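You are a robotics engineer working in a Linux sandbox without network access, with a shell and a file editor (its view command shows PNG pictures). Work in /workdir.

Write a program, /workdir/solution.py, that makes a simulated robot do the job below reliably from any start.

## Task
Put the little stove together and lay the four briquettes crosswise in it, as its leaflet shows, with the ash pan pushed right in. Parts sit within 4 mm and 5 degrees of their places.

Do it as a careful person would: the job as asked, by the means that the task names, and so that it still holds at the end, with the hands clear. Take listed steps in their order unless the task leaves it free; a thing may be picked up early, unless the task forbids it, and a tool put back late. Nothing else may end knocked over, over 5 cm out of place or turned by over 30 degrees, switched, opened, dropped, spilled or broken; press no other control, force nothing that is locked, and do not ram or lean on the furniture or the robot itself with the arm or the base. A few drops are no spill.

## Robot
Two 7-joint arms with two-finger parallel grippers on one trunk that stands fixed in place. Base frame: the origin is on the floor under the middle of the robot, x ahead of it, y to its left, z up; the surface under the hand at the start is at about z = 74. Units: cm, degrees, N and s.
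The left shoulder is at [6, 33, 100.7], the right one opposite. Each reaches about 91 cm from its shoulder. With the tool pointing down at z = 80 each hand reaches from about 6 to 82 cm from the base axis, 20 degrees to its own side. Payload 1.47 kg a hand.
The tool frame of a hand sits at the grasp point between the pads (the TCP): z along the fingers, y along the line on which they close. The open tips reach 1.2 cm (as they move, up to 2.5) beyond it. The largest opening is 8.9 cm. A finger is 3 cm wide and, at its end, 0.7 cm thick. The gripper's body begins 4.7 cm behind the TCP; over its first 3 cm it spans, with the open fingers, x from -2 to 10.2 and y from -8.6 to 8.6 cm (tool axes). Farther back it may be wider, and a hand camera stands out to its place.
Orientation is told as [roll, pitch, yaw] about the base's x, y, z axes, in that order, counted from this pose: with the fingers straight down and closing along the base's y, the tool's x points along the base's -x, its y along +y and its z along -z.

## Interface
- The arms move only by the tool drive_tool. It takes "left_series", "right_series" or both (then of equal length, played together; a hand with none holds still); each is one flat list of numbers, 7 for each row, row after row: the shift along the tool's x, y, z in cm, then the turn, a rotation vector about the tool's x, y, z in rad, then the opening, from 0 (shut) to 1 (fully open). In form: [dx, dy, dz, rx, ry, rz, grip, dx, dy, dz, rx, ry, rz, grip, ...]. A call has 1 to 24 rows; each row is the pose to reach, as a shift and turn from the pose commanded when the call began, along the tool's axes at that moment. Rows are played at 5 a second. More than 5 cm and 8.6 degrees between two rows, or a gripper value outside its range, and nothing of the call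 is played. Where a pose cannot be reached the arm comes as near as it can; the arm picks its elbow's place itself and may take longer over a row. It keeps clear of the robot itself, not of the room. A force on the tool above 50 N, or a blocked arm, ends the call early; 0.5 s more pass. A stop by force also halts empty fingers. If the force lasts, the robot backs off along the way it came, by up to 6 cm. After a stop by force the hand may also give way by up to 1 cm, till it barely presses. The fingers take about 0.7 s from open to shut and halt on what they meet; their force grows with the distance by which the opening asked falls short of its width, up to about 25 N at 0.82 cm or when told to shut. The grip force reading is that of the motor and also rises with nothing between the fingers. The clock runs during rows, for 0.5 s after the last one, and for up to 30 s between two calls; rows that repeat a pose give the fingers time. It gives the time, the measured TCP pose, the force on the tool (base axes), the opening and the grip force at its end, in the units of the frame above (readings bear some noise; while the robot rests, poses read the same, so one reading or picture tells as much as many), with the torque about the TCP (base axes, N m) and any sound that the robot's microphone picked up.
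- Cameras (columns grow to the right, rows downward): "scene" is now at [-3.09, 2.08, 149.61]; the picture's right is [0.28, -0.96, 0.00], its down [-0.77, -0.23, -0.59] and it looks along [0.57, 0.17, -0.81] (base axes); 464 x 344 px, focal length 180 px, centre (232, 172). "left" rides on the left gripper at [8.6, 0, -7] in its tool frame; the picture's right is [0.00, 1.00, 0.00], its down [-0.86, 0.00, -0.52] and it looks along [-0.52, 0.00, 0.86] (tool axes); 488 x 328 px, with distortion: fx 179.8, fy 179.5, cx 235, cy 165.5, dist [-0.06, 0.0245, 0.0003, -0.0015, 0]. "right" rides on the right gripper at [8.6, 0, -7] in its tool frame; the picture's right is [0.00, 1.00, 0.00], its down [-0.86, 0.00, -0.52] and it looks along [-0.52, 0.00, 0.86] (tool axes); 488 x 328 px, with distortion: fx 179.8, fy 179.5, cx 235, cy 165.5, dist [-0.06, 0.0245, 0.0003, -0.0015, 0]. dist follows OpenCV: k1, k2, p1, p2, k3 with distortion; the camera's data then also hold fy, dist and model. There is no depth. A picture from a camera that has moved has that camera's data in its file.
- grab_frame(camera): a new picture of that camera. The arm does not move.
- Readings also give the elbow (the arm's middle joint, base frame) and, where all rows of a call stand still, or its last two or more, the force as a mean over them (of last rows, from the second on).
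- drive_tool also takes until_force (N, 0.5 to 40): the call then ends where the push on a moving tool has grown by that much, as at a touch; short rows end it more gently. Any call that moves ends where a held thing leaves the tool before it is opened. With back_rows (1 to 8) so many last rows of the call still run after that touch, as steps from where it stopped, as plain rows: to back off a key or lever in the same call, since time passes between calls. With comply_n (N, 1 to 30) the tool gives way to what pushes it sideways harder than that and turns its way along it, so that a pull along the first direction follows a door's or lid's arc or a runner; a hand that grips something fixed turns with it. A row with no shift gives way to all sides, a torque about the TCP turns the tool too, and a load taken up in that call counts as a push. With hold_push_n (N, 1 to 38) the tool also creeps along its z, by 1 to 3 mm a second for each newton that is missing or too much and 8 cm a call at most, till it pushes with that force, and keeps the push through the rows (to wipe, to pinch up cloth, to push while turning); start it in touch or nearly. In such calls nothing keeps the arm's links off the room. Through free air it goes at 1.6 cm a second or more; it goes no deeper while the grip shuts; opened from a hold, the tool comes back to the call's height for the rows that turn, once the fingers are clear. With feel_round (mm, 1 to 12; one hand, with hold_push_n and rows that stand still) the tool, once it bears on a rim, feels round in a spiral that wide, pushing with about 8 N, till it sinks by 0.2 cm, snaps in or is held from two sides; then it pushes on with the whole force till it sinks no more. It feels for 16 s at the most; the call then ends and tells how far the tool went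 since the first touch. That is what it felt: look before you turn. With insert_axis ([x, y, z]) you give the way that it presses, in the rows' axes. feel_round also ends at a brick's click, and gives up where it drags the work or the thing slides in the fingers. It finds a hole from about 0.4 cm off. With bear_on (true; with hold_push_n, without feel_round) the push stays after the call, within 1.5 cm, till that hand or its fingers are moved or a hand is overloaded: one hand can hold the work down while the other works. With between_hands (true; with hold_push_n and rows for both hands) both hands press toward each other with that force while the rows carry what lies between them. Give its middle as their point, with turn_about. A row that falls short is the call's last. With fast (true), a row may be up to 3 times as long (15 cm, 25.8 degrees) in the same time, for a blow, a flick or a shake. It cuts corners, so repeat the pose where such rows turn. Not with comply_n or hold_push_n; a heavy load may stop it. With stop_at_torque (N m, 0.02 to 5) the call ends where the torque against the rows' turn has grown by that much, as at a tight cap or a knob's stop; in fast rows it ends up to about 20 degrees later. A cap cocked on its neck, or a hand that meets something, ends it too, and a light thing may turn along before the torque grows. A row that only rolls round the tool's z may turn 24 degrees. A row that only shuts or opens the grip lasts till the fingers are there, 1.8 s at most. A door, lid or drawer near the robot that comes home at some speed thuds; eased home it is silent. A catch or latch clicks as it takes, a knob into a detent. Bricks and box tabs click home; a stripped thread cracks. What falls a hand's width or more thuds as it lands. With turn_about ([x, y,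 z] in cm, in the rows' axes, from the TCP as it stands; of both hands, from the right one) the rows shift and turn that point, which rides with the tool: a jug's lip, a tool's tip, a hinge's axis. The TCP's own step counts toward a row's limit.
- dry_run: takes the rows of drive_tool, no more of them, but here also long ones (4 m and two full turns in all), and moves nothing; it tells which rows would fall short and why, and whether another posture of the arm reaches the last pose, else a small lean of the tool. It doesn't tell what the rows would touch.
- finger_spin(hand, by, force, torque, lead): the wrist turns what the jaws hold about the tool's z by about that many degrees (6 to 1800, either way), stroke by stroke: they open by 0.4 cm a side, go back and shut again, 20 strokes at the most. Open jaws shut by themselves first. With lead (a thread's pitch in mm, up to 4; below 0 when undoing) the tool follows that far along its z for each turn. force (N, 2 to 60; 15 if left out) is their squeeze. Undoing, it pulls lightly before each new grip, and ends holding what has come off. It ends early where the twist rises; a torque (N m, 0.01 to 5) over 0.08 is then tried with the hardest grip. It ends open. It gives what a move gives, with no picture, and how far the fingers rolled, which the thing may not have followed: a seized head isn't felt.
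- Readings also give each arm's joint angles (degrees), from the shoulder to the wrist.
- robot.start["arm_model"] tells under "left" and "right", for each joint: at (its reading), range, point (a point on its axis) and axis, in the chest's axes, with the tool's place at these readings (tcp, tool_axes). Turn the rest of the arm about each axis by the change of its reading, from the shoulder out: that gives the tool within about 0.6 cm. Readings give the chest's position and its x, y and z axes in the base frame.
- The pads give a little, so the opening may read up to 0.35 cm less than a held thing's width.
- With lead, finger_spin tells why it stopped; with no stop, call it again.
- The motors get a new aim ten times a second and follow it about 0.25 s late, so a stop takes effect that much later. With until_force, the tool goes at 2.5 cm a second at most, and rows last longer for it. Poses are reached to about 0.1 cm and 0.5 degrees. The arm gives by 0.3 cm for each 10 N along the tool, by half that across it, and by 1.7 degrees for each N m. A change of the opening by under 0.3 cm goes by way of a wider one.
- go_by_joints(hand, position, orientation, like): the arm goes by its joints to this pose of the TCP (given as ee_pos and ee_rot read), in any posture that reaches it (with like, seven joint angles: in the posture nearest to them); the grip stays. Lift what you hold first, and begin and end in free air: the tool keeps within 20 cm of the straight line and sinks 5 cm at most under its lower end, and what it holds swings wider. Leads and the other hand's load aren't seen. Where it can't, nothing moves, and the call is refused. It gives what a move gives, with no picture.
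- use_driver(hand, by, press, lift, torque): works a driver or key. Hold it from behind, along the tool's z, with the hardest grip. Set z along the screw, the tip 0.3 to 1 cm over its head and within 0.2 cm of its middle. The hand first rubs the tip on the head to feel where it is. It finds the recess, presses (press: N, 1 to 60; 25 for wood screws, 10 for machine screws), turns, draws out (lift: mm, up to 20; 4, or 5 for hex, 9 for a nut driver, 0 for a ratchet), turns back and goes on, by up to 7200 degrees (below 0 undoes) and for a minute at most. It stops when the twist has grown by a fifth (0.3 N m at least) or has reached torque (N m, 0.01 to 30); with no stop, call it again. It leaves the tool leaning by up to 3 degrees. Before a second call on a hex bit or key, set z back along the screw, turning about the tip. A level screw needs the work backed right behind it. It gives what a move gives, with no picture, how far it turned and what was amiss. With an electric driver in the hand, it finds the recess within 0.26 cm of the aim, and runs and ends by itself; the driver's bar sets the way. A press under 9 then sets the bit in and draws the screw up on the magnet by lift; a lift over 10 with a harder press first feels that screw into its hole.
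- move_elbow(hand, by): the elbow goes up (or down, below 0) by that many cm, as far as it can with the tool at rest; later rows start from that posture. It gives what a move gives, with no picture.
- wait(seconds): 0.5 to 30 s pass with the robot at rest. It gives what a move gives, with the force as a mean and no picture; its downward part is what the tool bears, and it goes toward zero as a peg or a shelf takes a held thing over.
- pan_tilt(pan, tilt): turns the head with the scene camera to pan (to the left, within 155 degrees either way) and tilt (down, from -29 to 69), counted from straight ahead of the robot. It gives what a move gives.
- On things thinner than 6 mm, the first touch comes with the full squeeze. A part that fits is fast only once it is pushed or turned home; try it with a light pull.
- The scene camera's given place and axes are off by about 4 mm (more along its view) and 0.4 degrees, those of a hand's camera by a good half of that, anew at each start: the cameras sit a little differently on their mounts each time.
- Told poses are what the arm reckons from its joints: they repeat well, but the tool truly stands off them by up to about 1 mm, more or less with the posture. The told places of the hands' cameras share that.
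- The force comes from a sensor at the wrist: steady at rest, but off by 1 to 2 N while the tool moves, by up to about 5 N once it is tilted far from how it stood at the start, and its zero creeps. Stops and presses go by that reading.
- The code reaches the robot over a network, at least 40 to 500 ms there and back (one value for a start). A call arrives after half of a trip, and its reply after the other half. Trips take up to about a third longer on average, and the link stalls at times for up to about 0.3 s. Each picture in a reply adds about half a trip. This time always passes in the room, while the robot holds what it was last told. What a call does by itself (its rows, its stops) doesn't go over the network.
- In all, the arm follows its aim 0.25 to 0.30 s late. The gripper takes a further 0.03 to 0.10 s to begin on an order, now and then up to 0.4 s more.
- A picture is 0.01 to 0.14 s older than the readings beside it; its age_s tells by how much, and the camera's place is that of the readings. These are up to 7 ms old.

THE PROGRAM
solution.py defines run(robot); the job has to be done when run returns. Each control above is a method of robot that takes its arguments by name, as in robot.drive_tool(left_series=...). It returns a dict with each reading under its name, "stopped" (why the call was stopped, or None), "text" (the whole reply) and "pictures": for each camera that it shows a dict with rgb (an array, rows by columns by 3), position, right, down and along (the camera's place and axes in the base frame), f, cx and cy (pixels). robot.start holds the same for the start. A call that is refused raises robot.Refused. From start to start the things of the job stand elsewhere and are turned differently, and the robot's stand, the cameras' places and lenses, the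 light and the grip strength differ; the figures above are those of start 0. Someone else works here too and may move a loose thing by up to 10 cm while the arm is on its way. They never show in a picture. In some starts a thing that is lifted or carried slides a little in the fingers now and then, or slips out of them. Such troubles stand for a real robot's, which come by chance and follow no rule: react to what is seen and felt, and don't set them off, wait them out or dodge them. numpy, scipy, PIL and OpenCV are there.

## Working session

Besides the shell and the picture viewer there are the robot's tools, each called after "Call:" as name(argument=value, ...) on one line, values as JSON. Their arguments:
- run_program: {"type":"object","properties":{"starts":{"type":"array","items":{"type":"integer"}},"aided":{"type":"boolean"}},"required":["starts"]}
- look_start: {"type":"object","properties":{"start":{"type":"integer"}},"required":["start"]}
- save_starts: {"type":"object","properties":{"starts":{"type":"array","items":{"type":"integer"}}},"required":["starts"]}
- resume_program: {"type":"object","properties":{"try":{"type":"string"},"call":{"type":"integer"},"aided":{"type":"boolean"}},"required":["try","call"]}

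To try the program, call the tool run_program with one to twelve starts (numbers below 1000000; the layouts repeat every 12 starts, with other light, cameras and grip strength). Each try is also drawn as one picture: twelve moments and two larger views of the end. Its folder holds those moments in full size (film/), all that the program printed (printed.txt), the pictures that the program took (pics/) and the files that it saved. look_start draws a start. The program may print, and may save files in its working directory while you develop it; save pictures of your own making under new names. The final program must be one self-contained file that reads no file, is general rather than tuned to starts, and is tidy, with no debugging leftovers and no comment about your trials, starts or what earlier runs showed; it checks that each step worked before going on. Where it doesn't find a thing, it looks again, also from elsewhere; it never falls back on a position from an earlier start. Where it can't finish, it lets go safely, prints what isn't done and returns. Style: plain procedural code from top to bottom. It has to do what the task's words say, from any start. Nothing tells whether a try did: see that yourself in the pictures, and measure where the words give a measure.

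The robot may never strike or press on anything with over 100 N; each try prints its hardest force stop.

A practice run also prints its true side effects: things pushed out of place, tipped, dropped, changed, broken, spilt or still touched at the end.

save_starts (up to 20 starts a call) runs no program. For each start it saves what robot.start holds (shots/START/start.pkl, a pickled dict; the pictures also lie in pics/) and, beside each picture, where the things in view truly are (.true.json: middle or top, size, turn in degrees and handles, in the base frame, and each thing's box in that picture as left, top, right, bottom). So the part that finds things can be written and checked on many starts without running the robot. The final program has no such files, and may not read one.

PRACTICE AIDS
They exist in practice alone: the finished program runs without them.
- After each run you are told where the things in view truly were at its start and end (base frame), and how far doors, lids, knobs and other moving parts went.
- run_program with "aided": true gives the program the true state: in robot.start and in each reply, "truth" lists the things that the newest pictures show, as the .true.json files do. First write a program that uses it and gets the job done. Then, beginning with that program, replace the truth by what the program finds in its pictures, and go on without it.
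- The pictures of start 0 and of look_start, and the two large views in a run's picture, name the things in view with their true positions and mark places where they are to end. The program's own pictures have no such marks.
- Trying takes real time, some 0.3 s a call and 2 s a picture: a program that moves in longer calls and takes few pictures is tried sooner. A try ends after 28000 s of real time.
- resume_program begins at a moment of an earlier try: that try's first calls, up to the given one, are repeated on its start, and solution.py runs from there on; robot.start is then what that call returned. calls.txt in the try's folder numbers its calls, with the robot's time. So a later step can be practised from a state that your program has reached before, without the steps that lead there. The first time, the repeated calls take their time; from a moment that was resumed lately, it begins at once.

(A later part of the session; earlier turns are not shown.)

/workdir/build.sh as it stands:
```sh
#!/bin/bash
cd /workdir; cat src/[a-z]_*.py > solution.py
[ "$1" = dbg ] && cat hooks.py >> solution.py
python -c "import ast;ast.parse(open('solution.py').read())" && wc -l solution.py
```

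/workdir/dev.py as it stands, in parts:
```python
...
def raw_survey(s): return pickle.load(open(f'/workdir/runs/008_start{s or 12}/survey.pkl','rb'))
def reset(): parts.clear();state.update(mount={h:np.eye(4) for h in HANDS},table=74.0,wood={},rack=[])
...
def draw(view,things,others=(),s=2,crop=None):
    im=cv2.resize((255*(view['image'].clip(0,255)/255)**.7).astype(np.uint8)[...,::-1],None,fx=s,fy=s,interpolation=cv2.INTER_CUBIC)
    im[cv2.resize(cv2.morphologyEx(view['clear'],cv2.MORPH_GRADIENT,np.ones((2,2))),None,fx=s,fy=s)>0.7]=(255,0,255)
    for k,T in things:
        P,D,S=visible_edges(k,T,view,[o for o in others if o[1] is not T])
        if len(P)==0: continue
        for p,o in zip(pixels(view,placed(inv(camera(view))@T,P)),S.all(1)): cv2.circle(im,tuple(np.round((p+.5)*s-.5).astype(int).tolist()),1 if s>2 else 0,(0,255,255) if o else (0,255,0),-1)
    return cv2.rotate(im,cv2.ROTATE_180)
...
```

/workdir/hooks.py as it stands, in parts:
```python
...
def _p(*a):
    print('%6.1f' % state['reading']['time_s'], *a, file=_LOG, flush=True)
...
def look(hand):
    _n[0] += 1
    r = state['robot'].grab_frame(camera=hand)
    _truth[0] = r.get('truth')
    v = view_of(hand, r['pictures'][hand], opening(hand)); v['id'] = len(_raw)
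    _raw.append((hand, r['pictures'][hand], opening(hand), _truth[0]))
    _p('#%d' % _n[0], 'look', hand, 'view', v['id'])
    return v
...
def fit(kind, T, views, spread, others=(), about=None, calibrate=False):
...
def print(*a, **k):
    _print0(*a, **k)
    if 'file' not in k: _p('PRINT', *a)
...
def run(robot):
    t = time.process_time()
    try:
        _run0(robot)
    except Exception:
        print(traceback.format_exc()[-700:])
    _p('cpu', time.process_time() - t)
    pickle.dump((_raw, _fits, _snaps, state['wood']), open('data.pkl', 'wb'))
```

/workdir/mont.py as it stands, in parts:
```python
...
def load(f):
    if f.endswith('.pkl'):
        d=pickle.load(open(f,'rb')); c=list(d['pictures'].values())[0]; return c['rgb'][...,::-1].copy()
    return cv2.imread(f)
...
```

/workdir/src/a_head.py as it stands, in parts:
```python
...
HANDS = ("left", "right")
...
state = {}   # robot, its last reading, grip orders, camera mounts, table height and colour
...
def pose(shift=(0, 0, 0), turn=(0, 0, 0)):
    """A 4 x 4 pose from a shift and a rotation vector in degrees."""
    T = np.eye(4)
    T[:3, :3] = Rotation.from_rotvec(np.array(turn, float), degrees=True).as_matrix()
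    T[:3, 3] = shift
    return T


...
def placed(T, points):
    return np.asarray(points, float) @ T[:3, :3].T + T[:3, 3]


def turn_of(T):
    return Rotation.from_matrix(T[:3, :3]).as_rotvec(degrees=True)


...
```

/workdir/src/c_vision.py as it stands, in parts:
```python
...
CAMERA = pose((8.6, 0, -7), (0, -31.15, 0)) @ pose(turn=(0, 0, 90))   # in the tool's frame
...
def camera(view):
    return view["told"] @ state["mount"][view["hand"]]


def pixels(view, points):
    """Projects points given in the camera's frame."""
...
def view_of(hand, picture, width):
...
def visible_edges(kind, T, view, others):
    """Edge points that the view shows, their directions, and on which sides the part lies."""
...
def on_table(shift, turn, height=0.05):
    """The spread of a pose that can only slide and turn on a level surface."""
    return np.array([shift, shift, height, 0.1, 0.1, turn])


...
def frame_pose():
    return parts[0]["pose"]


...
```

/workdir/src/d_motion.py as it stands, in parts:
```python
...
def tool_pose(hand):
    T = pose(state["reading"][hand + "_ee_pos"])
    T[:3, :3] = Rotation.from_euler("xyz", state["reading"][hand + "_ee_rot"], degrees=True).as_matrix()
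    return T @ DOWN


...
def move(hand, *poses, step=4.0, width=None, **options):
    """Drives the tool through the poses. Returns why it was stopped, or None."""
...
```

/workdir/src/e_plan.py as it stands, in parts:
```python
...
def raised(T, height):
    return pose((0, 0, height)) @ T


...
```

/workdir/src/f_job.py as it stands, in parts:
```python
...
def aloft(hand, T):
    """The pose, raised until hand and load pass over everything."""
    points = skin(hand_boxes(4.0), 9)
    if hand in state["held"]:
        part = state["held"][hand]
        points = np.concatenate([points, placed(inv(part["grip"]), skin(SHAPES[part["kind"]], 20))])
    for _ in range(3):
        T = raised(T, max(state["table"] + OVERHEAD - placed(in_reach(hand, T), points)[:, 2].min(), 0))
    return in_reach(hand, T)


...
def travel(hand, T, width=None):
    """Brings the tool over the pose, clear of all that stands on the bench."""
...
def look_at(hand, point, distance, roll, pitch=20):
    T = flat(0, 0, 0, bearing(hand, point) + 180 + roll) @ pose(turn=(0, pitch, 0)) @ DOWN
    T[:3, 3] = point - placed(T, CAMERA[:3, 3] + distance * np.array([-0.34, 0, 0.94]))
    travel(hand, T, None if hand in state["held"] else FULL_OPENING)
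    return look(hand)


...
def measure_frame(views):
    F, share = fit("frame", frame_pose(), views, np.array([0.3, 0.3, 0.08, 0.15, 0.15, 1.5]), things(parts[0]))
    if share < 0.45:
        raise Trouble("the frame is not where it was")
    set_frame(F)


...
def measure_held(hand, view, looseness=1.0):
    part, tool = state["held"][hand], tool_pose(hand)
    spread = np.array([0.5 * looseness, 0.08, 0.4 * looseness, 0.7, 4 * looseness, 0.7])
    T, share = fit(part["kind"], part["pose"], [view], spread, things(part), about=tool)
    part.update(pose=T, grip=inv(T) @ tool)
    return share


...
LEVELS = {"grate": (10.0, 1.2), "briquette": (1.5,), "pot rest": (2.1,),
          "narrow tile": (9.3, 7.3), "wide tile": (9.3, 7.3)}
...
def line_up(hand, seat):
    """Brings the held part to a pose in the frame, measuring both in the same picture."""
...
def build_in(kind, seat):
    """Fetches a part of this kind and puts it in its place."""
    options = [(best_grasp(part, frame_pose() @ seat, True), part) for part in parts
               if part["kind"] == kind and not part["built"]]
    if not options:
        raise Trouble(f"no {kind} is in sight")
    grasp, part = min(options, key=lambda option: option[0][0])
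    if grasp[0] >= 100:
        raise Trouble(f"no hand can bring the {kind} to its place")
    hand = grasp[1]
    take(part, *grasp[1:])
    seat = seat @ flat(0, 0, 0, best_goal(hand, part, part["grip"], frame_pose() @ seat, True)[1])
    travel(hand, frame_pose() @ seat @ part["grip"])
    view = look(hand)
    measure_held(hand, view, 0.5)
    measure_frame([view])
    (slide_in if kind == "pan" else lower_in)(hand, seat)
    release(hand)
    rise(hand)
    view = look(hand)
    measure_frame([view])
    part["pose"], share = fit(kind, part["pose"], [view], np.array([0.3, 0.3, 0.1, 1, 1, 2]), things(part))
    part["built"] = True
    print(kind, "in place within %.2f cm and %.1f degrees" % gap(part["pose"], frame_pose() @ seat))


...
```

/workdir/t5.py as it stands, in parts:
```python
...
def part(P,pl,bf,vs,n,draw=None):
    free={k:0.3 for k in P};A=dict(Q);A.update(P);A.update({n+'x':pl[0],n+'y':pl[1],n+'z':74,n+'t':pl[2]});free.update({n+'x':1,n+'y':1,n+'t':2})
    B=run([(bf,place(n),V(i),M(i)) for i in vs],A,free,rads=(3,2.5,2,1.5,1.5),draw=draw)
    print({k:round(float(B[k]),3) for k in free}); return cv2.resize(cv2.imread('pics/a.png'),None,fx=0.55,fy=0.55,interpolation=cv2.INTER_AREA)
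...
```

```bash
cd /workdir; cat > ov.py <<'E'
# usage: ov.py run out cols scale fitid...   draws fits;  vN draws a bare view
from dev import *
import sys
def load_run(r):
    raw,fits,snaps,wood=pickle.load(open(f'/workdir/runs/{r}/data.pkl','rb'))
    reset();state['wood']=wood;state['held']={}
    return raw,fits,snaps
def V(raw,i):
    v=view_of(*raw[i][:3]);v['id']=i;return v
def sheet(ims,cols,out):
    H,W=ims[0].shape[:2];M=np.zeros((H*((len(ims)+cols-1)//cols),W*cols,3),np.uint8)
    for i,im in enumerate(ims): M[i//cols*H:i//cols*H+H,i%cols*W:i%cols*W+W]=im
    cv2.imwrite(out,M)
if __name__=='__main__':
    raw,fits,snaps=load_run(sys.argv[1]);ims=[];s=float(sys.argv[3])
    for a in sys.argv[4:]:
        if a[0]=='v': im=draw(V(raw,int(a[1:])),[],s=s);t=a
        else:
            ff=[fits[int(b)] for b in a.split('+')];f=ff[0];state['mount']=f['mount'];v=V(raw,f['ids'][-1])
            im=cv2.resize((255*(v['image'].clip(0,255)/255)**.7).astype(np.uint8)[...,::-1],None,fx=s,fy=s,interpolation=cv2.INTER_CUBIC)
            for g,c in zip(ff,((0,255,0),(0,255,255),(255,0,255),(0,0,255))):
                P,D,S=visible_edges(g['kind'],g['R'],v,g['others'])
                if len(P):
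                    for p in pixels(v,placed(inv(camera(v))@g['R'],P)): cv2.circle(im,tuple(np.round((p+.5)*s-.5).astype(int).tolist()),1 if s>2 else 0,c,-1)
            im=cv2.rotate(im,cv2.ROTATE_180);t=a+' '+' '.join('%.2f'%g['share'] for g in ff)
        im=np.ascontiguousarray(im);cv2.putText(im,t,(5,18),0,0.6,(0,255,255),2);ims.append(im)
    sheet(ims,int(sys.argv[2]),'/workdir/pics/m.png')
E
cut -c1-210 runs/009_start7/log.txt | tail -42; grep -h "mounts" runs/009*/log.txt; grep -h "fit" runs/009_start[08]/log.txt
```

```text
  90.2    mounts [array([ 0.07,  0.08,  0.08,  0.01,  0.17, -0.27]), array([ 0.1 ,  0.18, -0.34, -0.03,  0.18,  0.05])]
  90.2    fit1 calibrate frame share 0.87 moved [-0.    0.    0.01] [0.   0.01 0.  ] ERR [-0.02 -0.03  0.09] 0.2 tilt 0.1/0 4.4s
  90.2    mounts [array([ 0.07,  0.09,  0.07,  0.02,  0.17, -0.27]), array([ 0.1 ,  0.18, -0.35, -0.03,  0.18,  0.05])]
  90.2    fit2 calibrate frame share 0.87 moved [-0.  0.  0.] [-0.  0. -0.] ERR [-0.02 -0.03  0.09] 0.2 tilt 0.1/0 4.3s
  90.2    mounts [array([ 0.07,  0.09,  0.07,  0.02,  0.17, -0.27]), array([ 0.1 ,  0.19, -0.35, -0.03,  0.18,  0.05])]
  90.2    found [] [('fr', 49.4, -3.0, -178), ('pa', 50.7, 17.1, 0), ('gr', 52.0, 36.0, 144), ('na', 66.8, 29.6, 89), ('na', 70.2, 29.6, 90), ('wi', 73.6, 29.7, 90), ('wi', 77.0, 29.7, 90), ('po', 57.5, -22.9, 
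  90.2 PRINT []
  90.2 >> build_in pan 
  90.2 >> take pan left  
 115.9 #41 drive l 11  [47.75 17.03 93.91] [  0.1  -0.2 179.9] F [ 0.1 -0.3 -0.2] T [0.05 0.   0.  ] op 4.05 J [ -8 124  21]  
 115.9 #42 look left view 16
 115.9    fit3 measure_loose pan share 0.88 moved [ 0.   -0.02 -0.13] [ 0.   -0.    0.14] ERR [ 0.05  0.08 -0.13] 0.1 tilt 0.0/0 0.1s
 118.3 #43 drive l 5  [47.73 17.09 81.13] [   0.     0.1 -179.9] F [ 0.   0.  -0.3] T [-0.02  0.   -0.01] op 4.05 J [ -7 133  20]  
 118.3 #44 look left view 17
 118.3    fit4 measure_loose pan share 0.87 moved [-0.05 -0.02  0.1 ] [ 0.   -0.03 -0.06] ERR [ 0.    0.07 -0.03] 0.1 tilt 0.1/0 0.1s
 121.4 #45 drive l 5 {'until_force': 6} [47.74 17.15 76.83] [   0.     0.2 -179.9] F [-0.1 -0.1 -0.1] T [-0.01 -0.03  0.  ] op 4.05 J [ -6 134  18]  
 123.3 #46 drive l 3  [47.75 17.04 76.87] [   0.     0.2 -179.9] F [ 0.4 -0.1 -0.1] T [-0.08  0.05  0.  ] op 1.6 J [ -6 134  19]  
 124.7 #47 drive l 3  [47.72 17.09 79.9 ] [   0.    0. -180.] F [ 0.2  0.  -1.5] T [ 0.    0.13 -0.01] op 1.6 J [ -6 133  19]  
 126.6 #48 drive l 5  [47.66 17.03 94.34] [   0.     0.  -179.9] F [-0.1 -0.1 -1.7] T [-0.01  0.08  0.  ] op 1.6 J [ -6 124  21]  
 126.6 #49 look left view 18
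 126.6    fit5 measure_held pan share 0.88 moved [-0.01  0.06 -0.01] [ 0.1  -0.19  0.04] ERR [-0.05 -0.01  0.08] 0.1 tilt 0.2/0 0.1s
 130.4 #50 drive l 12  [49.02  7.68 94.3 ] [-0.1 -0.1 92.3] F [ 0.2  0.1 -1.8] T [ 0.09  0.04 -0.01] op 1.6 J [  1 113 -57]  
 130.4 #51 look left view 19
 130.4    fit6 measure_held pan share 0.90 moved [-0.06 -0.08  0.07] [-0.01  0.24  0.05] ERR [-0.07 -0.04  0.11] 0.4 tilt 0.2/0 0.1s
 130.4    fit7 measure_frame frame share 0.00 moved [0. 0. 0.] [0. 0. 0.] ERR [-0.02 -0.03  0.09] 0.2 tilt 0.1/0 0.0s
 130.4 PRINT Traceback (most recent call last):
  File "solution.py", line 1204, in run
    _run0(robot)
    ~~~~~^^^^^^^
  File "solution.py", line 1126, in run
    build_in(kind, seat)
    ~~~~~~~~^^^^^^^^^^^^
  File "solution.py", line 1187, in g
    r = f(*a, **k)
  File "solution.py", line 1043, in build_in
    measure_frame([view])
    ~~~~~~~~~~~~~^^^^^^^^
  File "solution.py", line 942, in measure_frame
    raise Trouble("the frame is not where it was")
<run_path>.Trouble: the frame is not where it was

 130.4 cpu 29.144120481
  93.8    mounts [array([0.08, 0.27, 0.42, 0.02, 0.17, 0.09]), array([-0.03, -0.1 ,  0.01, -0.13,  0.1 ,  0.15])]
  93.8    mounts [array([0.08, 0.27, 0.43, 0.02, 0.17, 0.09]), array([-0.03, -0.11,  0.01, -0.13,  0.1 ,  0.15])]
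  93.8    mounts [array([0.08, 0.27, 0.43, 0.02, 0.17, 0.09]), array([-0.03, -0.11,  0.01, -0.13,  0.1 ,  0.15])]
  90.2    mounts [array([ 0.07,  0.08,  0.08,  0.01,  0.17, -0.27]), array([ 0.1 ,  0.18, -0.34, -0.03,  0.18,  0.05])]
  90.2    mounts [array([ 0.07,  0.09,  0.07,  0.02,  0.17, -0.27]), array([ 0.1 ,  0.18, -0.35, -0.03,  0.18,  0.05])]
  90.2    mounts [array([ 0.07,  0.09,  0.07,  0.02,  0.17, -0.27]), array([ 0.1 ,  0.19, -0.35, -0.03,  0.18,  0.05])]
  80.6    mounts [array([ 0.07,  0.01,  0.02,  0.2 , -0.01, -0.29]), array([ 0.1 ,  0.13, -0.23, -0.16, -0.26, -0.17])]
  80.6    mounts [array([ 0.07,  0.02,  0.02,  0.2 , -0.01, -0.29]), array([ 0.1 ,  0.14, -0.24, -0.15, -0.26, -0.17])]
  80.6    mounts [array([ 0.07,  0.02,  0.02,  0.2 , -0.01, -0.3 ]), array([ 0.1 ,  0.14, -0.24, -0.15, -0.26, -0.17])]
  93.8    fit0 calibrate frame share 0.88 moved [-0.    0.01 -0.05] [ 0.08 -0.05 -0.02] ERR [-0.03  0.02 -0.03] -0.2 tilt 0.1/0 4.2s
  93.8    fit1 calibrate frame share 0.88 moved [ 0.    0.   -0.01] [ 0.01 -0.01 -0.  ] ERR [-0.03  0.02 -0.04] -0.2 tilt 0.1/0 4.0s
  93.8    fit2 calibrate frame share 0.88 moved [ 0.  0. -0.] [ 0. -0. -0.] ERR [-0.03  0.02 -0.04] -0.2 tilt 0.1/0 4.0s
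 119.1    fit3 measure_loose pan share 0.89 moved [-0.05  0.01 -0.17] [ 0.    0.   -0.03] ERR [-0.01  0.09 -0.22] 0.3 tilt 0.1/0 0.1s
 121.8    fit4 measure_loose pan share 0.89 moved [-0.   -0.03  0.04] [-0.   -0.04 -0.02] ERR [-0.01  0.06 -0.18] 0.3 tilt 0.0/0 0.1s
 130.8    fit5 measure_held pan share 0.87 moved [ 0.06 -0.04  0.1 ] [ 0.13 -0.21  0.03] ERR [-0.06 -0.02 -0.09] 0.4 tilt 0.3/0 0.1s
 134.0    fit6 measure_held pan share 0.83 moved [-0.02  0.1  -0.14] [ 0.14 -0.02  0.04] ERR [-0.    0.04 -0.12] -0.3 tilt 0.2/0 0.1s
 134.0    fit7 measure_frame frame share 0.00 moved [0. 0. 0.] [-0. -0.  0.] ERR [-0.03  0.02 -0.04] -0.2 tilt 0.1/0 0.0s
  80.6    fit0 calibrate frame share 0.89 moved [0.03 0.05 0.1 ] [ 0.01 -0.08 -0.08] ERR [-0.01  0.09  0.1 ] 0.1 tilt 0.1/0 4.4s
  80.6    fit1 calibrate frame share 0.89 moved [0.   0.   0.01] [ 0.   -0.01  0.  ] ERR [-0.01  0.09  0.11] 0.1 tilt 0.1/0 4.4s
  80.6    fit2 calibrate frame share 0.89 moved [ 0. -0.  0.] [ 0. -0.  0.] ERR [-0.01  0.09  0.11] 0.1 tilt 0.1/0 4.3s
 112.9    fit3 measure_loose pan share 0.83 moved [ 0.   -0.05 -0.15] [ 0.   -0.   -0.02] ERR [ 0.15  0.05 -0.11] -0.0 tilt 0.0/0 0.1s
 115.0    fit4 measure_loose pan share 0.82 moved [-0.08 -0.    0.08] [ 0.01 -0.02 -0.01] ERR [ 0.08  0.04 -0.02] -0.0 tilt 0.0/0 0.1s
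 122.6    fit5 measure_held pan share 0.87 moved [0.08 0.03 0.  ] [ 0.03 -0.54 -0.03] ERR [0.08 0.07 0.08] -0.2 tilt 0.3/0 0.1s
 125.7    fit6 measure_held pan share 0.89 moved [ 0.06 -0.13 -0.02] [-0.02  0.16 -0.06] ERR [ 0.04 -0.06  0.17] -0.4 tilt 0.5/1 0.1s
 125.7    fit7 measure_frame frame share 0.00 moved [0. 0. 0.] [-0. -0.  0.] ERR [-0.01  0.09  0.11] 0.1 tilt 0.1/0 0.0s
```

```bash
cd /workdir; python - <<'E'
s=open('src/f_job.py').read()
s=s.replace('''    travel(hand, frame_pose() @ seat @ part["grip"])
    view = look(hand)
    measure_held(hand, view, 0.5)
    measure_frame([view])
    (slide_in''','''    (slide_in''')
s=s.replace('''    part = state["held"][hand]
    for height in LEVELS''','''    part = state["held"][hand]
    travel(hand, frame_pose() @ seat @ part["grip"])
    view = look(hand)
    measure_held(hand, view, 0.5)
    measure_frame([view])
    for height in LEVELS''')
s=s.replace('''    look(hand)
    move(hand, frame_pose() @ raised(seat @ pose((0.2''','''    line_up(hand, raised(seat @ pose((-3, 0, 0)), 0.35))
    move(hand, frame_pose() @ raised(seat @ pose((0.2''')
s=s.replace('''    for _ in range(3):
        F, share = fit("frame", F, views, on_table(0.2, 1), calibrate=True)''','''    for _ in range(2):
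        F, share = fit("frame", F, views, on_table(0.2, 1), calibrate=True)''')
open('src/f_job.py','w').write(s)
s=open('hooks.py').read()
s=s.replace("print(traceback.format_exc()[-700:])","_p(traceback.format_exc()); print(traceback.format_exc().strip().split('\\n')[-1])")
open('hooks.py','w').write(s)
E
./build.sh dbg
```

```text
1208 solution.py
```

Call:
run_program(starts=[7,0,8], aided=true)

```text
start 7: the program ran to its end; ended at 171 s after 72 calls; force stops 0; side effects: none; picture: runs/010_start7/film.png
truly, at the start (base frame, cm): stove frame middle [49.3, -1.3, 81.5], turned -178.0 degrees; ash pan middle [54.7, 17.0, 75.8], turned -90.0 degrees; grate middle [52.1, 35.9, 74.8], turned 144.0 degrees; test briquette middle [73.6, -9.2, 75.7], turned 84.0 degrees; test briquette middle [72.0, -20.1, 75.7], turned -180.0 degrees; test briquette middle [72.0, -25.9, 75.7], turned 0.0 degrees; test briquette middle [72.0, -31.7, 75.7], turned -180.0 degrees; narrow clay tile middle [66.9, 29.5, 79.0], turned -90.0 degrees; narrow clay tile middle [70.3, 29.5, 79.0], turned -90.0 degrees; wide clay tile middle [73.7, 29.5, 79.0], turned -90.0 degrees; wide clay tile middle [77.1, 29.5, 79.0], turned -90.0 degrees; pot rest middle [46.1, -30.7, 75.0], turned 114.0 degrees; pot rest middle [59.6, -23.0, 75.0], turned -180.0 degrees; wrapped briquette middle [42.0, 63.7, 75.9], turned 4.0 degrees; wrapped briquette middle [42.0, 71.1, 75.9], turned 2.0 degrees; press pipe middle [58.5, -40.5, 77.7], turned -90.0 degrees
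truly, at the end (base frame, cm): stove frame middle [49.3, -1.3, 81.5], turned -178.0 degrees; ash pan middle [49.4, 0.6, 76.3], turned -178.0 degrees; grate middle [48.2, -2.9, 77.9], turned -177.0 degrees; test briquette middle [72.0, -20.1, 75.7], turned -180.0 degrees; test briquette middle [72.0, -25.9, 75.7], turned 0.0 degrees; test briquette middle [72.0, -31.7, 75.7], turned -180.0 degrees; narrow clay tile middle [66.9, 29.5, 79.0], turned -90.0 degrees; narrow clay tile middle [70.3, 29.5, 79.0], turned -90.0 degrees; wide clay tile middle [73.7, 29.5, 79.0], turned -90.0 degrees; pot rest middle [46.1, -30.7, 75.0], turned 114.0 degrees; pot rest middle [59.6, -23.0, 75.0], turned -180.0 degrees; ejector disc middle [50.0, -49.5, 74.8], turned -90.0 degrees; guide plate middle [51.3, -69.0, 75.7], turned -90.0 degrees; ejector disc middle [50.5, -41.5, 74.8], turned -90.0 degrees; plate rest middle [51.3, -69.0, 74.6], turned -90.0 degrees; ejector disc middle [58.0, -49.0, 74.8], turned -90.0 degrees
[]
pan in place within 0.14 cm and 1.4 degrees
<run_path>.Trouble: the left hand was stopped: stopped in row 13 (left hand): the held thing left the tool; the commanded pose is now the measured one

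start 0: the program ran to its end; ended at 331 s after 144 calls; force stops 0; side effects: stove log is still touched; picture: runs/010_start0/film.png
truly, at the start (base frame, cm): stove frame middle [67.8, -1.0, 81.5], turned -95.0 degrees; ash pan middle [43.0, 5.4, 75.8], turned -88.0 degrees; grate middle [53.6, 32.6, 74.8], turned 162.0 degrees; test briquette middle [74.2, -14.2, 75.7], turned 6.0 degrees; test briquette middle [72.5, -20.2, 75.7], turned -176.0 degrees; test briquette middle [72.0, -25.9, 75.7], turned 0.0 degrees; test briquette middle [74.7, -32.4, 75.7], turned -170.0 degrees; narrow clay tile middle [66.9, 29.5, 79.0], turned -90.0 degrees; narrow clay tile middle [70.3, 29.5, 79.0], turned -90.0 degrees; wide clay tile middle [73.7, 29.5, 79.0], turned -90.0 degrees; wide clay tile middle [77.1, 29.5, 79.0], turned -90.0 degrees; pot rest middle [41.2, -17.4, 75.0], turned -117.0 degrees; pot rest middle [61.8, -23.7, 75.0], turned -176.0 degrees; press pipe middle [58.5, -40.5, 77.7], turned -90.0 degrees; press pipe middle [66.5, -40.0, 77.7], turned -90.0 degrees; address label middle [59.5, 75.5, 81.5], turned -90.0 degrees
truly, at the end (base frame, cm): stove frame middle [56.5, 5.1, 81.5], turned -71.0 degrees; ash pan middle [54.7, 4.3, 76.3], turned -71.0 degrees; grate middle [58.3, 5.5, 79.2], turned 109.0 degrees; test briquette middle [74.2, -14.2, 75.7], turned 6.0 degrees; test briquette middle [72.5, -20.2, 75.7], turned -176.0 degrees; test briquette middle [72.0, -25.9, 75.7], turned 0.0 degrees; test briquette middle [60.8, 6.5, 80.9], turned -71.0 degrees; narrow clay tile middle [66.9, 29.5, 79.0], turned -90.0 degrees; narrow clay tile middle [70.3, 29.5, 79.0], turned -90.0 degrees; wide clay tile middle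 [73.7, 29.5, 79.0], turned -90.0 degrees; wide clay tile middle [77.1, 29.5, 79.0], turned -90.0 degrees; pot rest middle [41.2, -17.4, 75.0], turned -117.0 degrees; pot rest middle [61.8, -23.7, 75.0], turned -176.0 degrees; slotted block middle [72.0, 29.5, 75.3], turned -90.0 degrees; stove leaflet middle [89.4, -1.0, 94.3], turned -90.0 degrees; wrapped briquette middle [42.0, 63.7, 75.9], turned 4.0 degrees
[]
pan in place within 0.14 cm and 0.7 degrees
grate in place within 0.24 cm and 0.7 degrees
<run_path>.Trouble: the briquette does not go down into its place

start 8: the program ran to its end; ended at 264 s after 121 calls; force stops 0; side effects: stove leaflet is still touched; picture: runs/010_start8/film.png
truly, at the start (base frame, cm): stove frame middle [50.8, -11.9, 81.5], turned -15.0 degrees; ash pan middle [54.7, 7.0, 75.8], turned -90.0 degrees; grate middle [53.8, 28.0, 74.8], turned 145.0 degrees; test briquette middle [72.0, -24.3, 75.7], turned 0.0 degrees; test briquette middle [72.0, -30.1, 75.7], turned -180.0 degrees; test briquette middle [72.0, -35.9, 75.7], turned 0.0 degrees; test briquette middle [72.0, -41.7, 75.7], turned -180.0 degrees; narrow clay tile middle [66.9, 19.5, 79.0], turned -90.0 degrees; narrow clay tile middle [70.3, 19.5, 79.0], turned -90.0 degrees; wide clay tile middle [73.7, 19.5, 79.0], turned -90.0 degrees; wide clay tile middle [77.1, 19.5, 79.0], turned -90.0 degrees; pot rest middle [71.4, -9.2, 75.0], turned -176.0 degrees; pot rest middle [59.6, -33.0, 75.0], turned -180.0 degrees; wrapped briquette middle [42.0, 53.7, 75.9], turned 4.0 degrees; wrapped briquette middle [42.0, 61.1, 75.9], turned 2.0 degrees; address label middle [59.5, 65.5, 81.5], turned -90.0 degrees
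truly, at the end (base frame, cm): stove frame middle [48.6, -8.6, 81.5], turned -16.0 degrees; ash pan middle [48.1, -10.6, 76.3], turned -16.0 degrees; grate middle [49.1, -7.0, 79.2], turned 164.0 degrees; test briquette middle [72.0, -24.3, 75.7], turned 0.0 degrees; test briquette middle [72.0, -30.1, 75.7], turned -180.0 degrees; test briquette middle [72.0, -35.9, 75.7], turned 0.0 degrees; test briquette middle [72.0, -41.7, 75.7], turned -180.0 degrees; narrow clay tile middle [66.9, 19.5, 79.0], turned -90.0 degrees; narrow clay tile middle [70.3, 19.5, 79.0], turned -90.0 degrees; wide clay tile middle [73.7, 19.5, 79.0], turned -90.0 degrees; wide clay tile middle [77.1, 19.5, 79.0], turned -90.0 degrees; pot rest middle [71.4, -9.2, 75.0], turned -176.0 degrees; pot rest middle [59.6, -33.0, 75.0], turned -180.0 degrees; stove leaflet middle [89.4, -11.0, 94.3], turned -90.0 degrees; press pipe middle [66.5, -50.0, 77.7], turned -90.0 degrees; press pipe middle [58.5, -50.5, 77.7], turned -90.0 degrees
[]
pan in place within 0.16 cm and 1.0 degrees
grate in place within 0.04 cm and 1.0 degrees
<run_path>.Trouble: the right hand was stopped: stopped in row 4 (right hand): the force on the tool changed by as much as was asked; the commanded pose now lies on the row's line, as far along as the tool got
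```

```bash
cd /workdir; sed -n '/build_in pan/,$p' runs/010_start7/log.txt | cut -c1-230 | grep -v "look \|File\|~~" | sed -n '9,50p'
```

```text
 119.0 #47 drive l 3  [47.65 17.07 79.77] [  -0.2    0.1 -179.8] F [-0.1 -0.1 -1.6] T [0.  0.1 0. ] op 1.6 J [ -6 134  20]  
 121.0 #48 drive l 5  [47.61 17.1  94.39] [  -0.2    0.  -179.8] F [-0.1  0.  -1.5] T [-0.02  0.1  -0.01] op 1.6 J [ -6 124  22]  
 121.0    fit4 measure_held pan share 0.87 moved [0.06 0.06 0.07] [-0.02 -0.22 -0.01] ERR [-0.03 -0.02  0.01] 0.2 tilt 0.3/0 0.1s
 121.0 >> slide_in left 
 124.9 #50 drive l 12  [48.37 21.94 94.26] [-0.3 -0.2 91.9] F [ 0.1 -0.2 -1.3] T [0.12 0.03 0.  ] op 1.6 J [-11 126 -72]  
 132.4 #51 drive l 17 {'until_force': 5} [48.38 21.87 77.78] [-0.1  0.5 92.5] F [0.2 0.3 0.4] T [-0.19  0.06  0.03] op 1.6 J [-13 136 -78]  
 132.4    fit5 measure_held pan share 0.90 moved [-0.04 -0.08 -0.13] [-0.09  2.04  0.08] ERR [-0.03  0.01  0.4 ] -0.4 tilt 1.3/2 0.1s
 133.9 #53 drive l 1 {'until_force': 5} [48.45 21.97 77.56] [ 0.   1.3 91.9] F [-0.2 -0.2 -1.4] T [ 0.12 -0.03 -0.01] op 1.6 J [-12 136 -80]  
 139.4 #54 drive l 23 {'until_force': 4} [48.88 10.75 77.81] [-0.5  1.9 91.9] F [ 0.  -0.1 -1.7] T [0.11 0.01 0.  ] op 1.6 J [ -8 127 -67]  
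 139.4 >> line_up left 
 140.5 #55 drive l 1 {'until_force': 5} [48.91 10.78 77.76] [ 0.   1.7 92.5] F [ 0.2 -0.1 -1.4] T [0.12 0.05 0.  ] op 1.6 J [ -8 126 -66]  
 140.5    fit6 measure_held pan share 0.89 moved [-0.03 -0.    0.05] [-0.02 -0.08  0.02] ERR [-0.01  0.03  0.09] -0.4 tilt 0.1/1 0.1s
 140.5    fit7 measure_frame frame share 0.83 moved [0.01 0.02 0.08] [-0.05  0.   -0.  ] ERR [-0.01 -0.01  0.14] 0.2 tilt 0.1/0 0.1s
 142.1 #57 drive l 1  [48.91 10.78 77.72] [ 0.   2.1 91.9] F [-0.1 -0.1 -1.5] T [ 0.12  0.   -0.01] op 1.6 J [ -7 126 -67]  
 146.6 #58 drive l 17 {'until_force': 3} [48.99  7.74 77.49] [-0.4  1.5 92. ] F [ 0.1  0.5 -1.1] T [0.08 0.   0.07] op 1.6 J [ -7 123 -63] stopped in row 17 (left hand): the force on the tool changed by as much as was asked; the c
 146.6 >> release left
 148.2 #59 drive l 3  [48.87  7.77 77.55] [-0.4  1.5 92. ] F [ 0.2 -0.2 -0.1] T [0.02 0.03 0.  ] op 2.24 J [ -7 123 -63]  
 149.7 #60 drive l 3  [48.88  7.77 82.09] [-0.4  1.5 92. ] F [ 0.  -0.1 -0.3] T [ 0.01  0.02 -0.01] op 2.24 J [ -7 122 -61]  
 151.3 #61 drive l 4  [48.88  7.77 93.87] [-0.4  1.4 92. ] F [ 0.  -0.4 -0.4] T [ 0.07  0.01 -0.01] op 2.24 J [ -7 115 -59]  
 151.3    fit8 measure_frame frame share 0.90 moved [-0.02  0.01 -0.05] [ 0.01  0.01 -0.03] ERR [-0.03 -0.01  0.09] 0.1 tilt 0.1/0 0.3s
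 151.3    fit9 build_in pan share 0.82 moved [-0.1   0.07 -0.12] [-0.03  1.19 -0.14] ERR [-0.08  0.    0.08] -0.0 tilt 1.4/0 0.1s
 151.3 PRINT pan in place within 0.14 cm and 1.4 degrees
 151.3 >> build_in grate 
 151.3 >> take grate left  
 154.4 #63 drive l 7  [52.   35.91 93.85] [  0.1   0.2 143.8] F [-0.2 -0.3 -0.4] T [ 0.04 -0.03 -0.01] op 3.03 J [-22 122 -40]  
 154.4    fit10 measure_loose grate share 0.94 moved [-0.04 -0.04  0.01] [-0.    0.01  0.3 ] ERR [ 0.04 -0.03  0.06] 0.0 tilt 0.0/0 0.3s
 157.1 #65 drive l 5  [52.05 36.   81.76] [  0.2  -0.1 144.2] F [-0.1 -0.2 -0.4] T [0.01 0.   0.  ] op 3.03 J [-24 129 -46]  
 157.1    fit11 measure_loose grate share 0.95 moved [0.01 0.01 0.02] [-0.01  0.04  0.04] ERR [ 0.06 -0.02  0.07] 0.1 tilt 0.1/0 0.4s
 160.7 #67 drive l 5 {'until_force': 6} [52.14 35.97 77.3 ] [ -0.1   0.3 144.2] F [0.1 0.  0. ] T [0.   0.01 0.  ] op 3.03 J [-21 130 -49]  
 162.6 #68 drive l 3  [52.14 35.95 77.32] [  0.    0.3 144.1] F [-0.3 -0.4  0.1] T [-0.17 -0.21 -0.1 ] op 0.82 J [-21 130 -49]  
 164.0 #69 drive l 3  [52.05 35.92 80.23] [  0.    0.2 144.2] F [-0.1 -0.1 -5. ] T [ 0.01 -0.01 -0.01] op 0.82 J [-23 130 -47]  
 165.9 #70 drive l 5  [52.12 35.93 94.82] [ -0.1   0.3 144.1] F [ 0.1 -0.2 -5.2] T [ 0.01  0.02 -0.02] op 0.82 J [-24 121 -39]  
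 165.9    fit12 measure_held grate share 0.94 moved [ 0.09 -0.02 -0.12] [-0.12 -0.44  0.01] ERR [0.02 0.02 0.01] 0.1 tilt 0.3/0 0.1s
 165.9 >> lower_in left 
 170.4 #72 drive l 13  [49.46 -3.14 95.19] [  -0.2    0.5 -178.2] F [-0.1 -0.1  0. ] T [ 0.02 -0.01  0.  ] op 0.0 J [-6 95 41] stopped in row 13 (left hand): the held thing left the tool; the commanded pose is now the measured one
 170.4 Traceback (most recent call last):
    _run0(robot)
    build_in(kind, seat)
    r = f(*a, **k)
    (slide_in if kind == "pan" else lower_in)(hand, seat)
    r = f(*a, **k)
    travel(hand, frame_pose() @ seat @ part["grip"])
```

View /workdir/runs/010_start8/film.png

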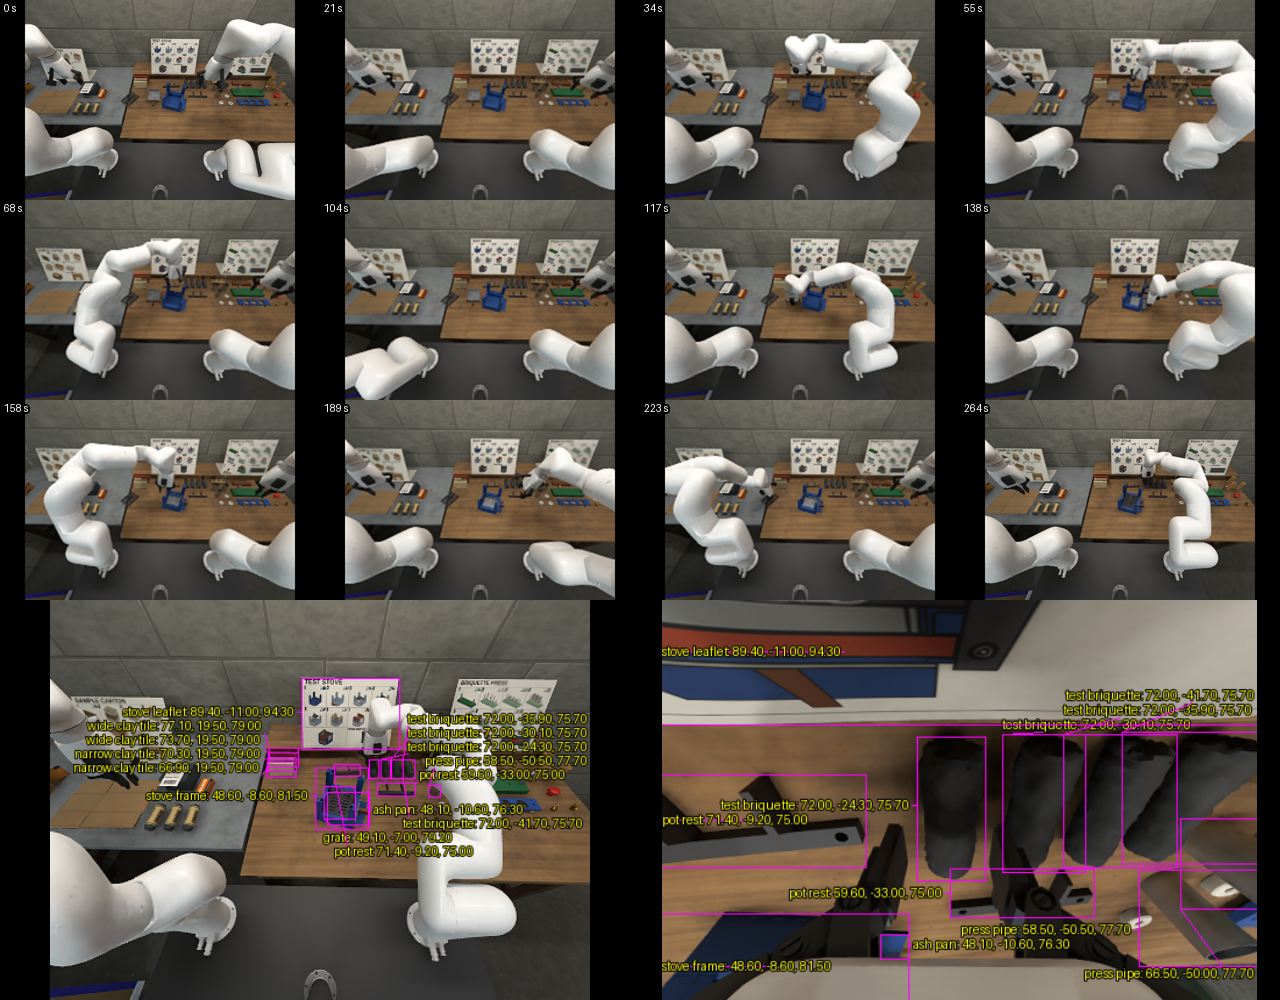

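```bash
cd /workdir; cat > lg.sh <<'E'
#!/bin/bash
# lg.sh run from-pattern [nth] [count]
awk -v p="$2" -v n="${3:-1}" '$0~p{k++} k>=n' /workdir/runs/$1/log.txt | grep -v " look \|File\|~~" | sed -e 's/  */ /g' -e "s/{'until_force': \([0-9.]*\)}/uf\1/" -e 's/\[ /[/g' -e 's/ \]/]/g' -e 's/the force on the tool changed.*/FORCE/' -e 's/; the commanded pose.*//' -e 's/ T \[[^]]*\]//' -e 's/ drive / /' -e 's/measure_//' -e 's/ [0-9.]*s$//' | head -${4:-40} | cut -c1-200
E
chmod +x lg.sh; ./lg.sh 010_start0 "pull_frame" 1 14;  ./lg.sh 010_start0 "lower_in" 1 62; ./lg.sh 010_start8 "build_in briq" 1 9
```

```text
 158.8 >> pull_frame (-7.3-6.5j) (-14.488887394336023+3.882285676537815j)
 163.7 #65 l 12 [63.62 5.79 93.95] [0.1 -0.3 84.7] F [-0.1 0. 0.1] op 4.99 J [4 72 -68] 
 163.7 fit12 frame frame share 0.90 moved [-0. -0.03 0.] [0.05 0.03 -0.09] ERR [-0.01 -0.01 -0.02] -0.3 tilt 0.2/0
 168.9 #67 l 9 uf6 [63.63 5.95 85.39] [-0.1 0.2 84.7] F [0.2 0. 0.2] op 4.99 J [2 81 -69] 
 170.8 #68 l 3 [63.65 5.94 85.42] [-0.2 0.2 84.8] F [1.8 -0.2 0.4] op 2.6 J [2 81 -69] 
 175.0 #69 l 16 [49.85 9.77 85.49] [-0.5 0.4 108.9] F [8. -3.4 0.1] op 2.6 J [0 121 -43] 
 177.4 #70 l 3 [49.85 9.77 85.49] [-0.5 0.4 108.9] F [0.2 -0.2 0.2] op 4.99 J [0 121 -43] 
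 179.1 #71 l 4 [49.61 9.91 92.48] [-0.1 -0.1 108.9] F [0.3 -0.3 0.1] op 4.99 J [0 116 -43] 
 180.2 #72 l 1 [49.57 9.84 93.9] [-0.1 -0.2 108.9] F [0. 0.2 -0.1] op 4.97 J [0 114 -43] 
 180.2 fit13 pull_frame frame share 0.91 moved [0. -0.11 -0.03] [0.03 0.02 -0.2] ERR [0.01 -0.04 -0.03] -0.3 tilt 0.0/0
 180.2 >> survey
 183.4 #74 l 6 [40.21 30.57 100.37] [0.1 20.1 107.5] F [0.1 -0.3 0.2] op 8.89 J [-20 142 -79] 
 187.5 #76 l 13 [62.38 33.87 100.59] [0.2 20.2 -179.] F [0.2 0.2 0.] op 8.89 J [-9 114 -1] 
 191.6 #78 l 7 [57.42 5.74 100.36] [-0.2 19.9 -143.2] F [-0.1 0.1 -0.1] op 8.89 J [5 94 81] 
 263.6 >> lower_in left 
 267.3 #111 l 9 [58.2 5.71 94.65] [-0.2 0.3 108.7] F [-0.2 -0.6 -4.8] op 0.81 J [55 88 -26] 
 267.3 fit17 held grate share 0.91 moved [-0.05 0.03 0.02] [0.01 0.04 0.11] ERR [0.06 0. 0.01] -0.1 tilt 0.3/0
 267.3 fit18 frame frame share 0.88 moved [0.01 0.03 0.] [0.05 -0.05 0.05] ERR [0.03 -0.01 -0.03] -0.3 tilt 0.1/0
 267.3 >> line_up left 
 270.4 #113 l 4 uf5 [58.17 5.75 91.46] [0.3 0.3 108.8] F [-0.1 -0.1 -4.6] op 0.81 J [55 90 -24] 
 270.4 fit19 held grate share 0.91 moved [0.05 0.01 0.04] [0.08 0.02 -0.11] ERR [0.06 0.09 -0.04] -0.2 tilt 0.3/0
 270.4 fit20 frame frame share 0.87 moved [-0.03 -0.01 0.02] [0.04 0.09 0.01] ERR [-0. -0.02 -0.01] -0.3 tilt 0.1/0
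 272.4 #115 l 1 [58.2 5.59 91.56] [-0.2 0.3 108.3] F [0. -0.1 -4.9] op 0.81 J [55 91 -24] 
 272.4 >> line_up left 
 276.9 #116 l 9 uf5 [58.18 5.67 82.64] [-0.1 0.3 108.8] F [0. -0.3 -4.7] op 0.81 J [49 96 -21] 
 276.9 fit21 held grate share 0.91 moved [0.01 -0.02 -0.] [-0.02 -0.09 -0.06] ERR [-0.01 0.06 -0.06] -0.2 tilt 0.2/0
 276.9 fit22 frame frame share 0.87 moved [0.02 -0.03 0.05] [-0.03 0.02 0.01] ERR [0.02 -0.05 0.05] -0.2 tilt 0.1/0
 278.8 #118 l 1 [58.07 5.63 82.84] [-0.1 0.3 108.8] F [-0.1 0. -4.8] op 0.81 J [49 96 -21] 
 281.4 #119 l 5 uf3 [58.2 5.54 81.58] [-0.1 0.2 108.8] F [-0.8 0.3 -2.5] op 0.81 J [48 96 -20] stopped in row 5 (left hand): FORCE
 281.4 >> release left
 283.6 #120 l 3 [58.2 5.51 81.58] [-0.1 0.3 108.8] F [0. -0.1 0.2] op 1.35 J [48 96 -20] 
 285.0 #121 l 3 [58.15 5.66 86.03] [0.1 0.3 108.8] F [-0.7 -0.5 -0.3] op 1.35 J [51 94 -23] 
 286.6 #122 l 3 [58.16 5.64 93.98] [0.2 0.4 108.7] F [-0.3 -0.2 -0.1] op 1.35 J [54 88 -26] 
 286.6 fit23 frame frame share 0.89 moved [-0.01 0.02 -0.04] [0.06 -0.02 0.02] ERR [0. -0.03 0.] -0.2 tilt 0.2/0
 286.6 fit24 build_in grate share 0.84 moved [-0.06 -0.02 0.09] [0.17 0.81 -0.12] ERR [0.02 0.1 0.07] -0.3 tilt 0.6/0
 286.6 PRINT grate in place within 0.24 cm and 0.7 degrees
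 286.6 >> build_in briquette 
 286.6 >> take briquette right 
 293.7 #124 l 14 [35.95 54.84 105.79] [0.1 0.3 -143.8] F [-0.1 -0.1 0.1] op 1.35 J [26 123 -10] 
 296.3 #125 go_by l 0 {'position': [36, 55, 106]} [36.03 55. 106.05] [-0.1 0.1 -143.9] F [-0.1 -0.1 0.2] op 1.35 J [-1 122 0] 
 300.2 #126 r 11 [74.68 -32.48 94.01] [0.1 2. -171.] F [0.1 -0.1 0.] op 4.89 J [14 52 -4] 
 300.2 fit25 loose briquette share 0.65 moved [-0.85 -0.01 0.02] [-0. -0. 0.63] ERR [0.87 -0.01 0.01] -0.3 tilt 0.0/0
 302.7 #128 r 4 [73.79 -32.63 82.25] [0.4 -0.1 -169.9] F [0.1 -0.4 -0.2] op 4.89 J [13 65 -4] 
 302.7 fit26 loose briquette share 0.65 moved [-0.18 -0.02 0.04] [0. -0. 0.08] ERR [1.05 0.01 0.05] -0.2 tilt 0.0/0
 306.8 #130 r 6 uf6 [73.72 -32.39 77.62] [-0.1 -0.1 -170.4] F [0.3 0. 0.6] op 4.89 J [12 67 -4] 
 308.5 #131 r 3 [73.7 -32.43 77.62] [-0.1 -0.1 -170.4] F [0.1 0.1 0.5] op 3.48 J [12 67 -4] 
 310.0 #132 r 3 [73.46 -32.45 80.42] [-0.1 -0.6 -170.4] F [-4.2 -0.3 -1.3] op 3.48 J [14 66 -3] 
 312.1 #133 r 5 [73.52 -32.44 95.33] [-0.1 -0.1 -170.5] F [0.1 0. -0.5] op 3.48 J [15 50 -5] 
 312.1 fit27 held briquette share 0.65 moved [0.83 0.01 0.05] [0.02 -1.68 -0.05] ERR [0.18 0.05 -0.01] -0.6 tilt 1.6/0
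 312.1 >> lower_in right 
 316.3 #135 r 13 [60.92 5.65 94.93] [0.6 -2. -71.2] F [0.5 -0.5 -0.7] op 3.48 J [32 53 -63] 
 316.3 fit28 held briquette share 0.58 moved [0.16 0.01 0.04] [0.02 -0.12 -0.03] ERR [0.17 0.11 0.2] -0.3 tilt 0.6/2
 316.3 fit29 frame frame share 0.87 moved [0.03 0.06 -0.03] [-0.03 -0. 0.08] ERR [0.04 0.03 -0.02] -0.1 tilt 0.1/0
 316.3 >> line_up right 
 322.4 #137 r 11 uf5 [60.86 5.75 84.01] [0.1 -1.5 -71.1] F [0. -0.1 -0.5] op 3.48 J [33 65 -60] 
 322.4 fit30 held briquette share 0.57 moved [0.03 -0.02 0.05] [-0.03 0. -0.05] ERR [-0.01 0.06 0.24] -0.2 tilt 0.3/2
 322.4 fit31 frame frame share 0.87 moved [-0.01 -0.03 0.04] [-0.14 -0.02 -0.04] ERR [0.03 0. 0.02] -0.2 tilt 0.1/0
 324.3 #139 r 1 uf5 [61.07 5.72 84.] [0. -1.5 -71.] F [0.3 -0.2 -0.5] op 3.48 J [33 65 -60] 
 324.3 fit32 held briquette share 0.58 moved [0.04 -0.01 0.03] [-0.03 -0.13 -0.04] ERR [-0.04 -0.03 0.27] -0.2 tilt 0.4/2
 324.3 fit33 frame frame share 0.83 moved [0.01 0.01 -0.] [-0.1 -0.01 -0.06] ERR [0.05 0.02 0.02] -0.2 tilt 0.1/0
 326.3 #141 r 1 uf5 [61.01 5.6 83.99] [-0.5 -2. -71.] F [0.2 -0.1 -0.6] op 3.48 J [33 64 -60] 
 326.3 fit34 held briquette share 0.63 moved [0.01 -0.02 0.02] [-0.03 -0.08 -0.08] ERR [-0.09 0.03 0.37] -0.3 tilt 0.5/2
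 326.3 fit35 frame frame share 0.83 moved [0.02 -0.01 0.01] [-0.03 -0.02 0.] ERR [0.07 0. 0.03] -0.2 tilt 0.2/0
 328.5 #143 r 1 [61.03 5.58 83.98] [0.1 -2. -71.1] F [0.1 -0.2 -0.5] op 3.48 J [33 65 -60] 
 330.8 #144 r 6 uf3 [61.1 5.6 82.81] [0.1 -1.8 -71.] F [0.4 -0.7 0.9] op 3.48 J [32 65 -60] stopped in row 6 (right hand): FORCE
 330.8 Traceback (most recent call last):
 _run0(robot)
 build_in(kind, seat)
 r = f(*a, **k)
 (slide_in if kind == "pan" else lower_in)(hand, seat)
 r = f(*a, **k)
 raise Trouble(f"the {part['kind']} does not go down into its place")
<run_path>.Trouble: the briquette does not go down into its place

 330.8 PRINT <run_path>.Trouble: the briquette does not go down into its place
 330.8 cpu 38.719712238999996
 247.1 >> build_in briquette 
 247.1 >> take briquette right 
 253.6 #115 l 15 [36.27 54.88 106.21] [-0.3 0.2 -144.1] F [0.3 -0.1 0.3] op 1.36 J [-12 122 4] 
 255.5 #116 go_by l 0 {'position': [36, 55, 106]} [35.96 54.97 105.98] [0.1 -0.1 -144.2] F [0.5 -0.1 0.3] op 1.36 J [-1 122 0] 
 259.1 #117 r 11 [72.15 -23.66 94.6] [5.2 -0.8 -179.2] F [-0.1 -0.1 -0.2] op 4.88 J [18 52 15] 
 259.1 fit25 loose briquette share 0.82 moved [-0.09 0.13 0.] [-0. -0. -0.41] ERR [0.01 0.17 0.01] 1.1 tilt 0.0/0
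 261.3 #119 r 5 [71.97 -23.42 82.25] [5.9 -4.9 -179.2] F [0.1 -0.4 0.3] op 4.88 J [18 57 17] 
 261.3 fit26 loose briquette share 0.77 moved [-0.01 -0.02 0.02] [0. 0. -0.17] ERR [0. 0.15 0.03] 0.9 tilt 0.0/0
 263.6 #121 r 5 uf6 [72.19 -23.66 80.56] [5.8 -4.5 -179.6] F [-0.9 -0.6 1.1] op 4.88 J [18 58 18] stopped in row 4 (right hand): FORCE
```

```bash
cd /workdir; cat > t10.py <<'E'
from dev import *
np.set_printoptions(precision=3,suppress=True,linewidth=200)
for s in range(12):
    T={}
    for c in ['scene','left','right']:
        for t in json.load(open(f'/workdir/shots/{s%12}/pics/000_{c}.true.json'))['things']: T[(t['name'],tuple(t['centre']))]=t
    print(s,[(t['name'][:9],t['centre'],t['size'],t['yaw'],t['tilt'],t['foot_top_z']) for t in T.values() if 'stove leaflet' in t['name']],[ (t['centre'],t['yaw']) for t in T.values() if 'slotted' in t['name']])
for s in range(0,12,2):
    D={h:[] for h in HANDS}
    for h,c,r in raw_survey(s):
        state['reading']=r;v=view_of(h,c,8.8)
        M=inv(tool_pose(h))@v['told']@inv(CAMERA);D[h].append(np.r_[M[:3,3],turn_of(M)])
    print(s,*[ (np.mean(D[h],0)) for h in HANDS],np.std(D['left'],0))
E
python t10.py; grep -h "stove leaflet" -o runs/*/printed.txt | wc -l; python ov.py 010_start0 2 1.6 25 26 27 34+35
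```

```text
0 [] []
1 [] []
2 [] []
3 [] []
4 [] []
5 [] []
6 [] []
7 [] []
8 [] []
9 [] []
10 [] []
11 [] []
0Traceback (most recent call last):
  File "/workdir/t10.py", line 11, in <module>
    state['reading']=r;v=view_of(h,c,8.8)
                         ~~~~~~~^^^^^^^^^
  File "/workdir/src/c_vision.py", line 60, in view_of
    view["clear"] = uncovered(view, [(hand_boxes(width)[:-2], told @ inv(CAMERA))])
                    ~~~~~~~~~^^^^^^^^^^^^^^^^^^^^^^^^^^^^^^^^^^^^^^^^^^^^^^^^^^^^^^
  File "/workdir/src/c_vision.py", line 48, in uncovered
    points = placed(inv(camera(view)) @ T, skin(piece[None], 3))
                        ~~~~~~^^^^^^
  File "/workdir/src/c_vision.py", line 18, in camera
    return view["told"] @ state["mount"][view["hand"]]
                          ~~~~~^^^^^^^^^
KeyError: 'mount'
```

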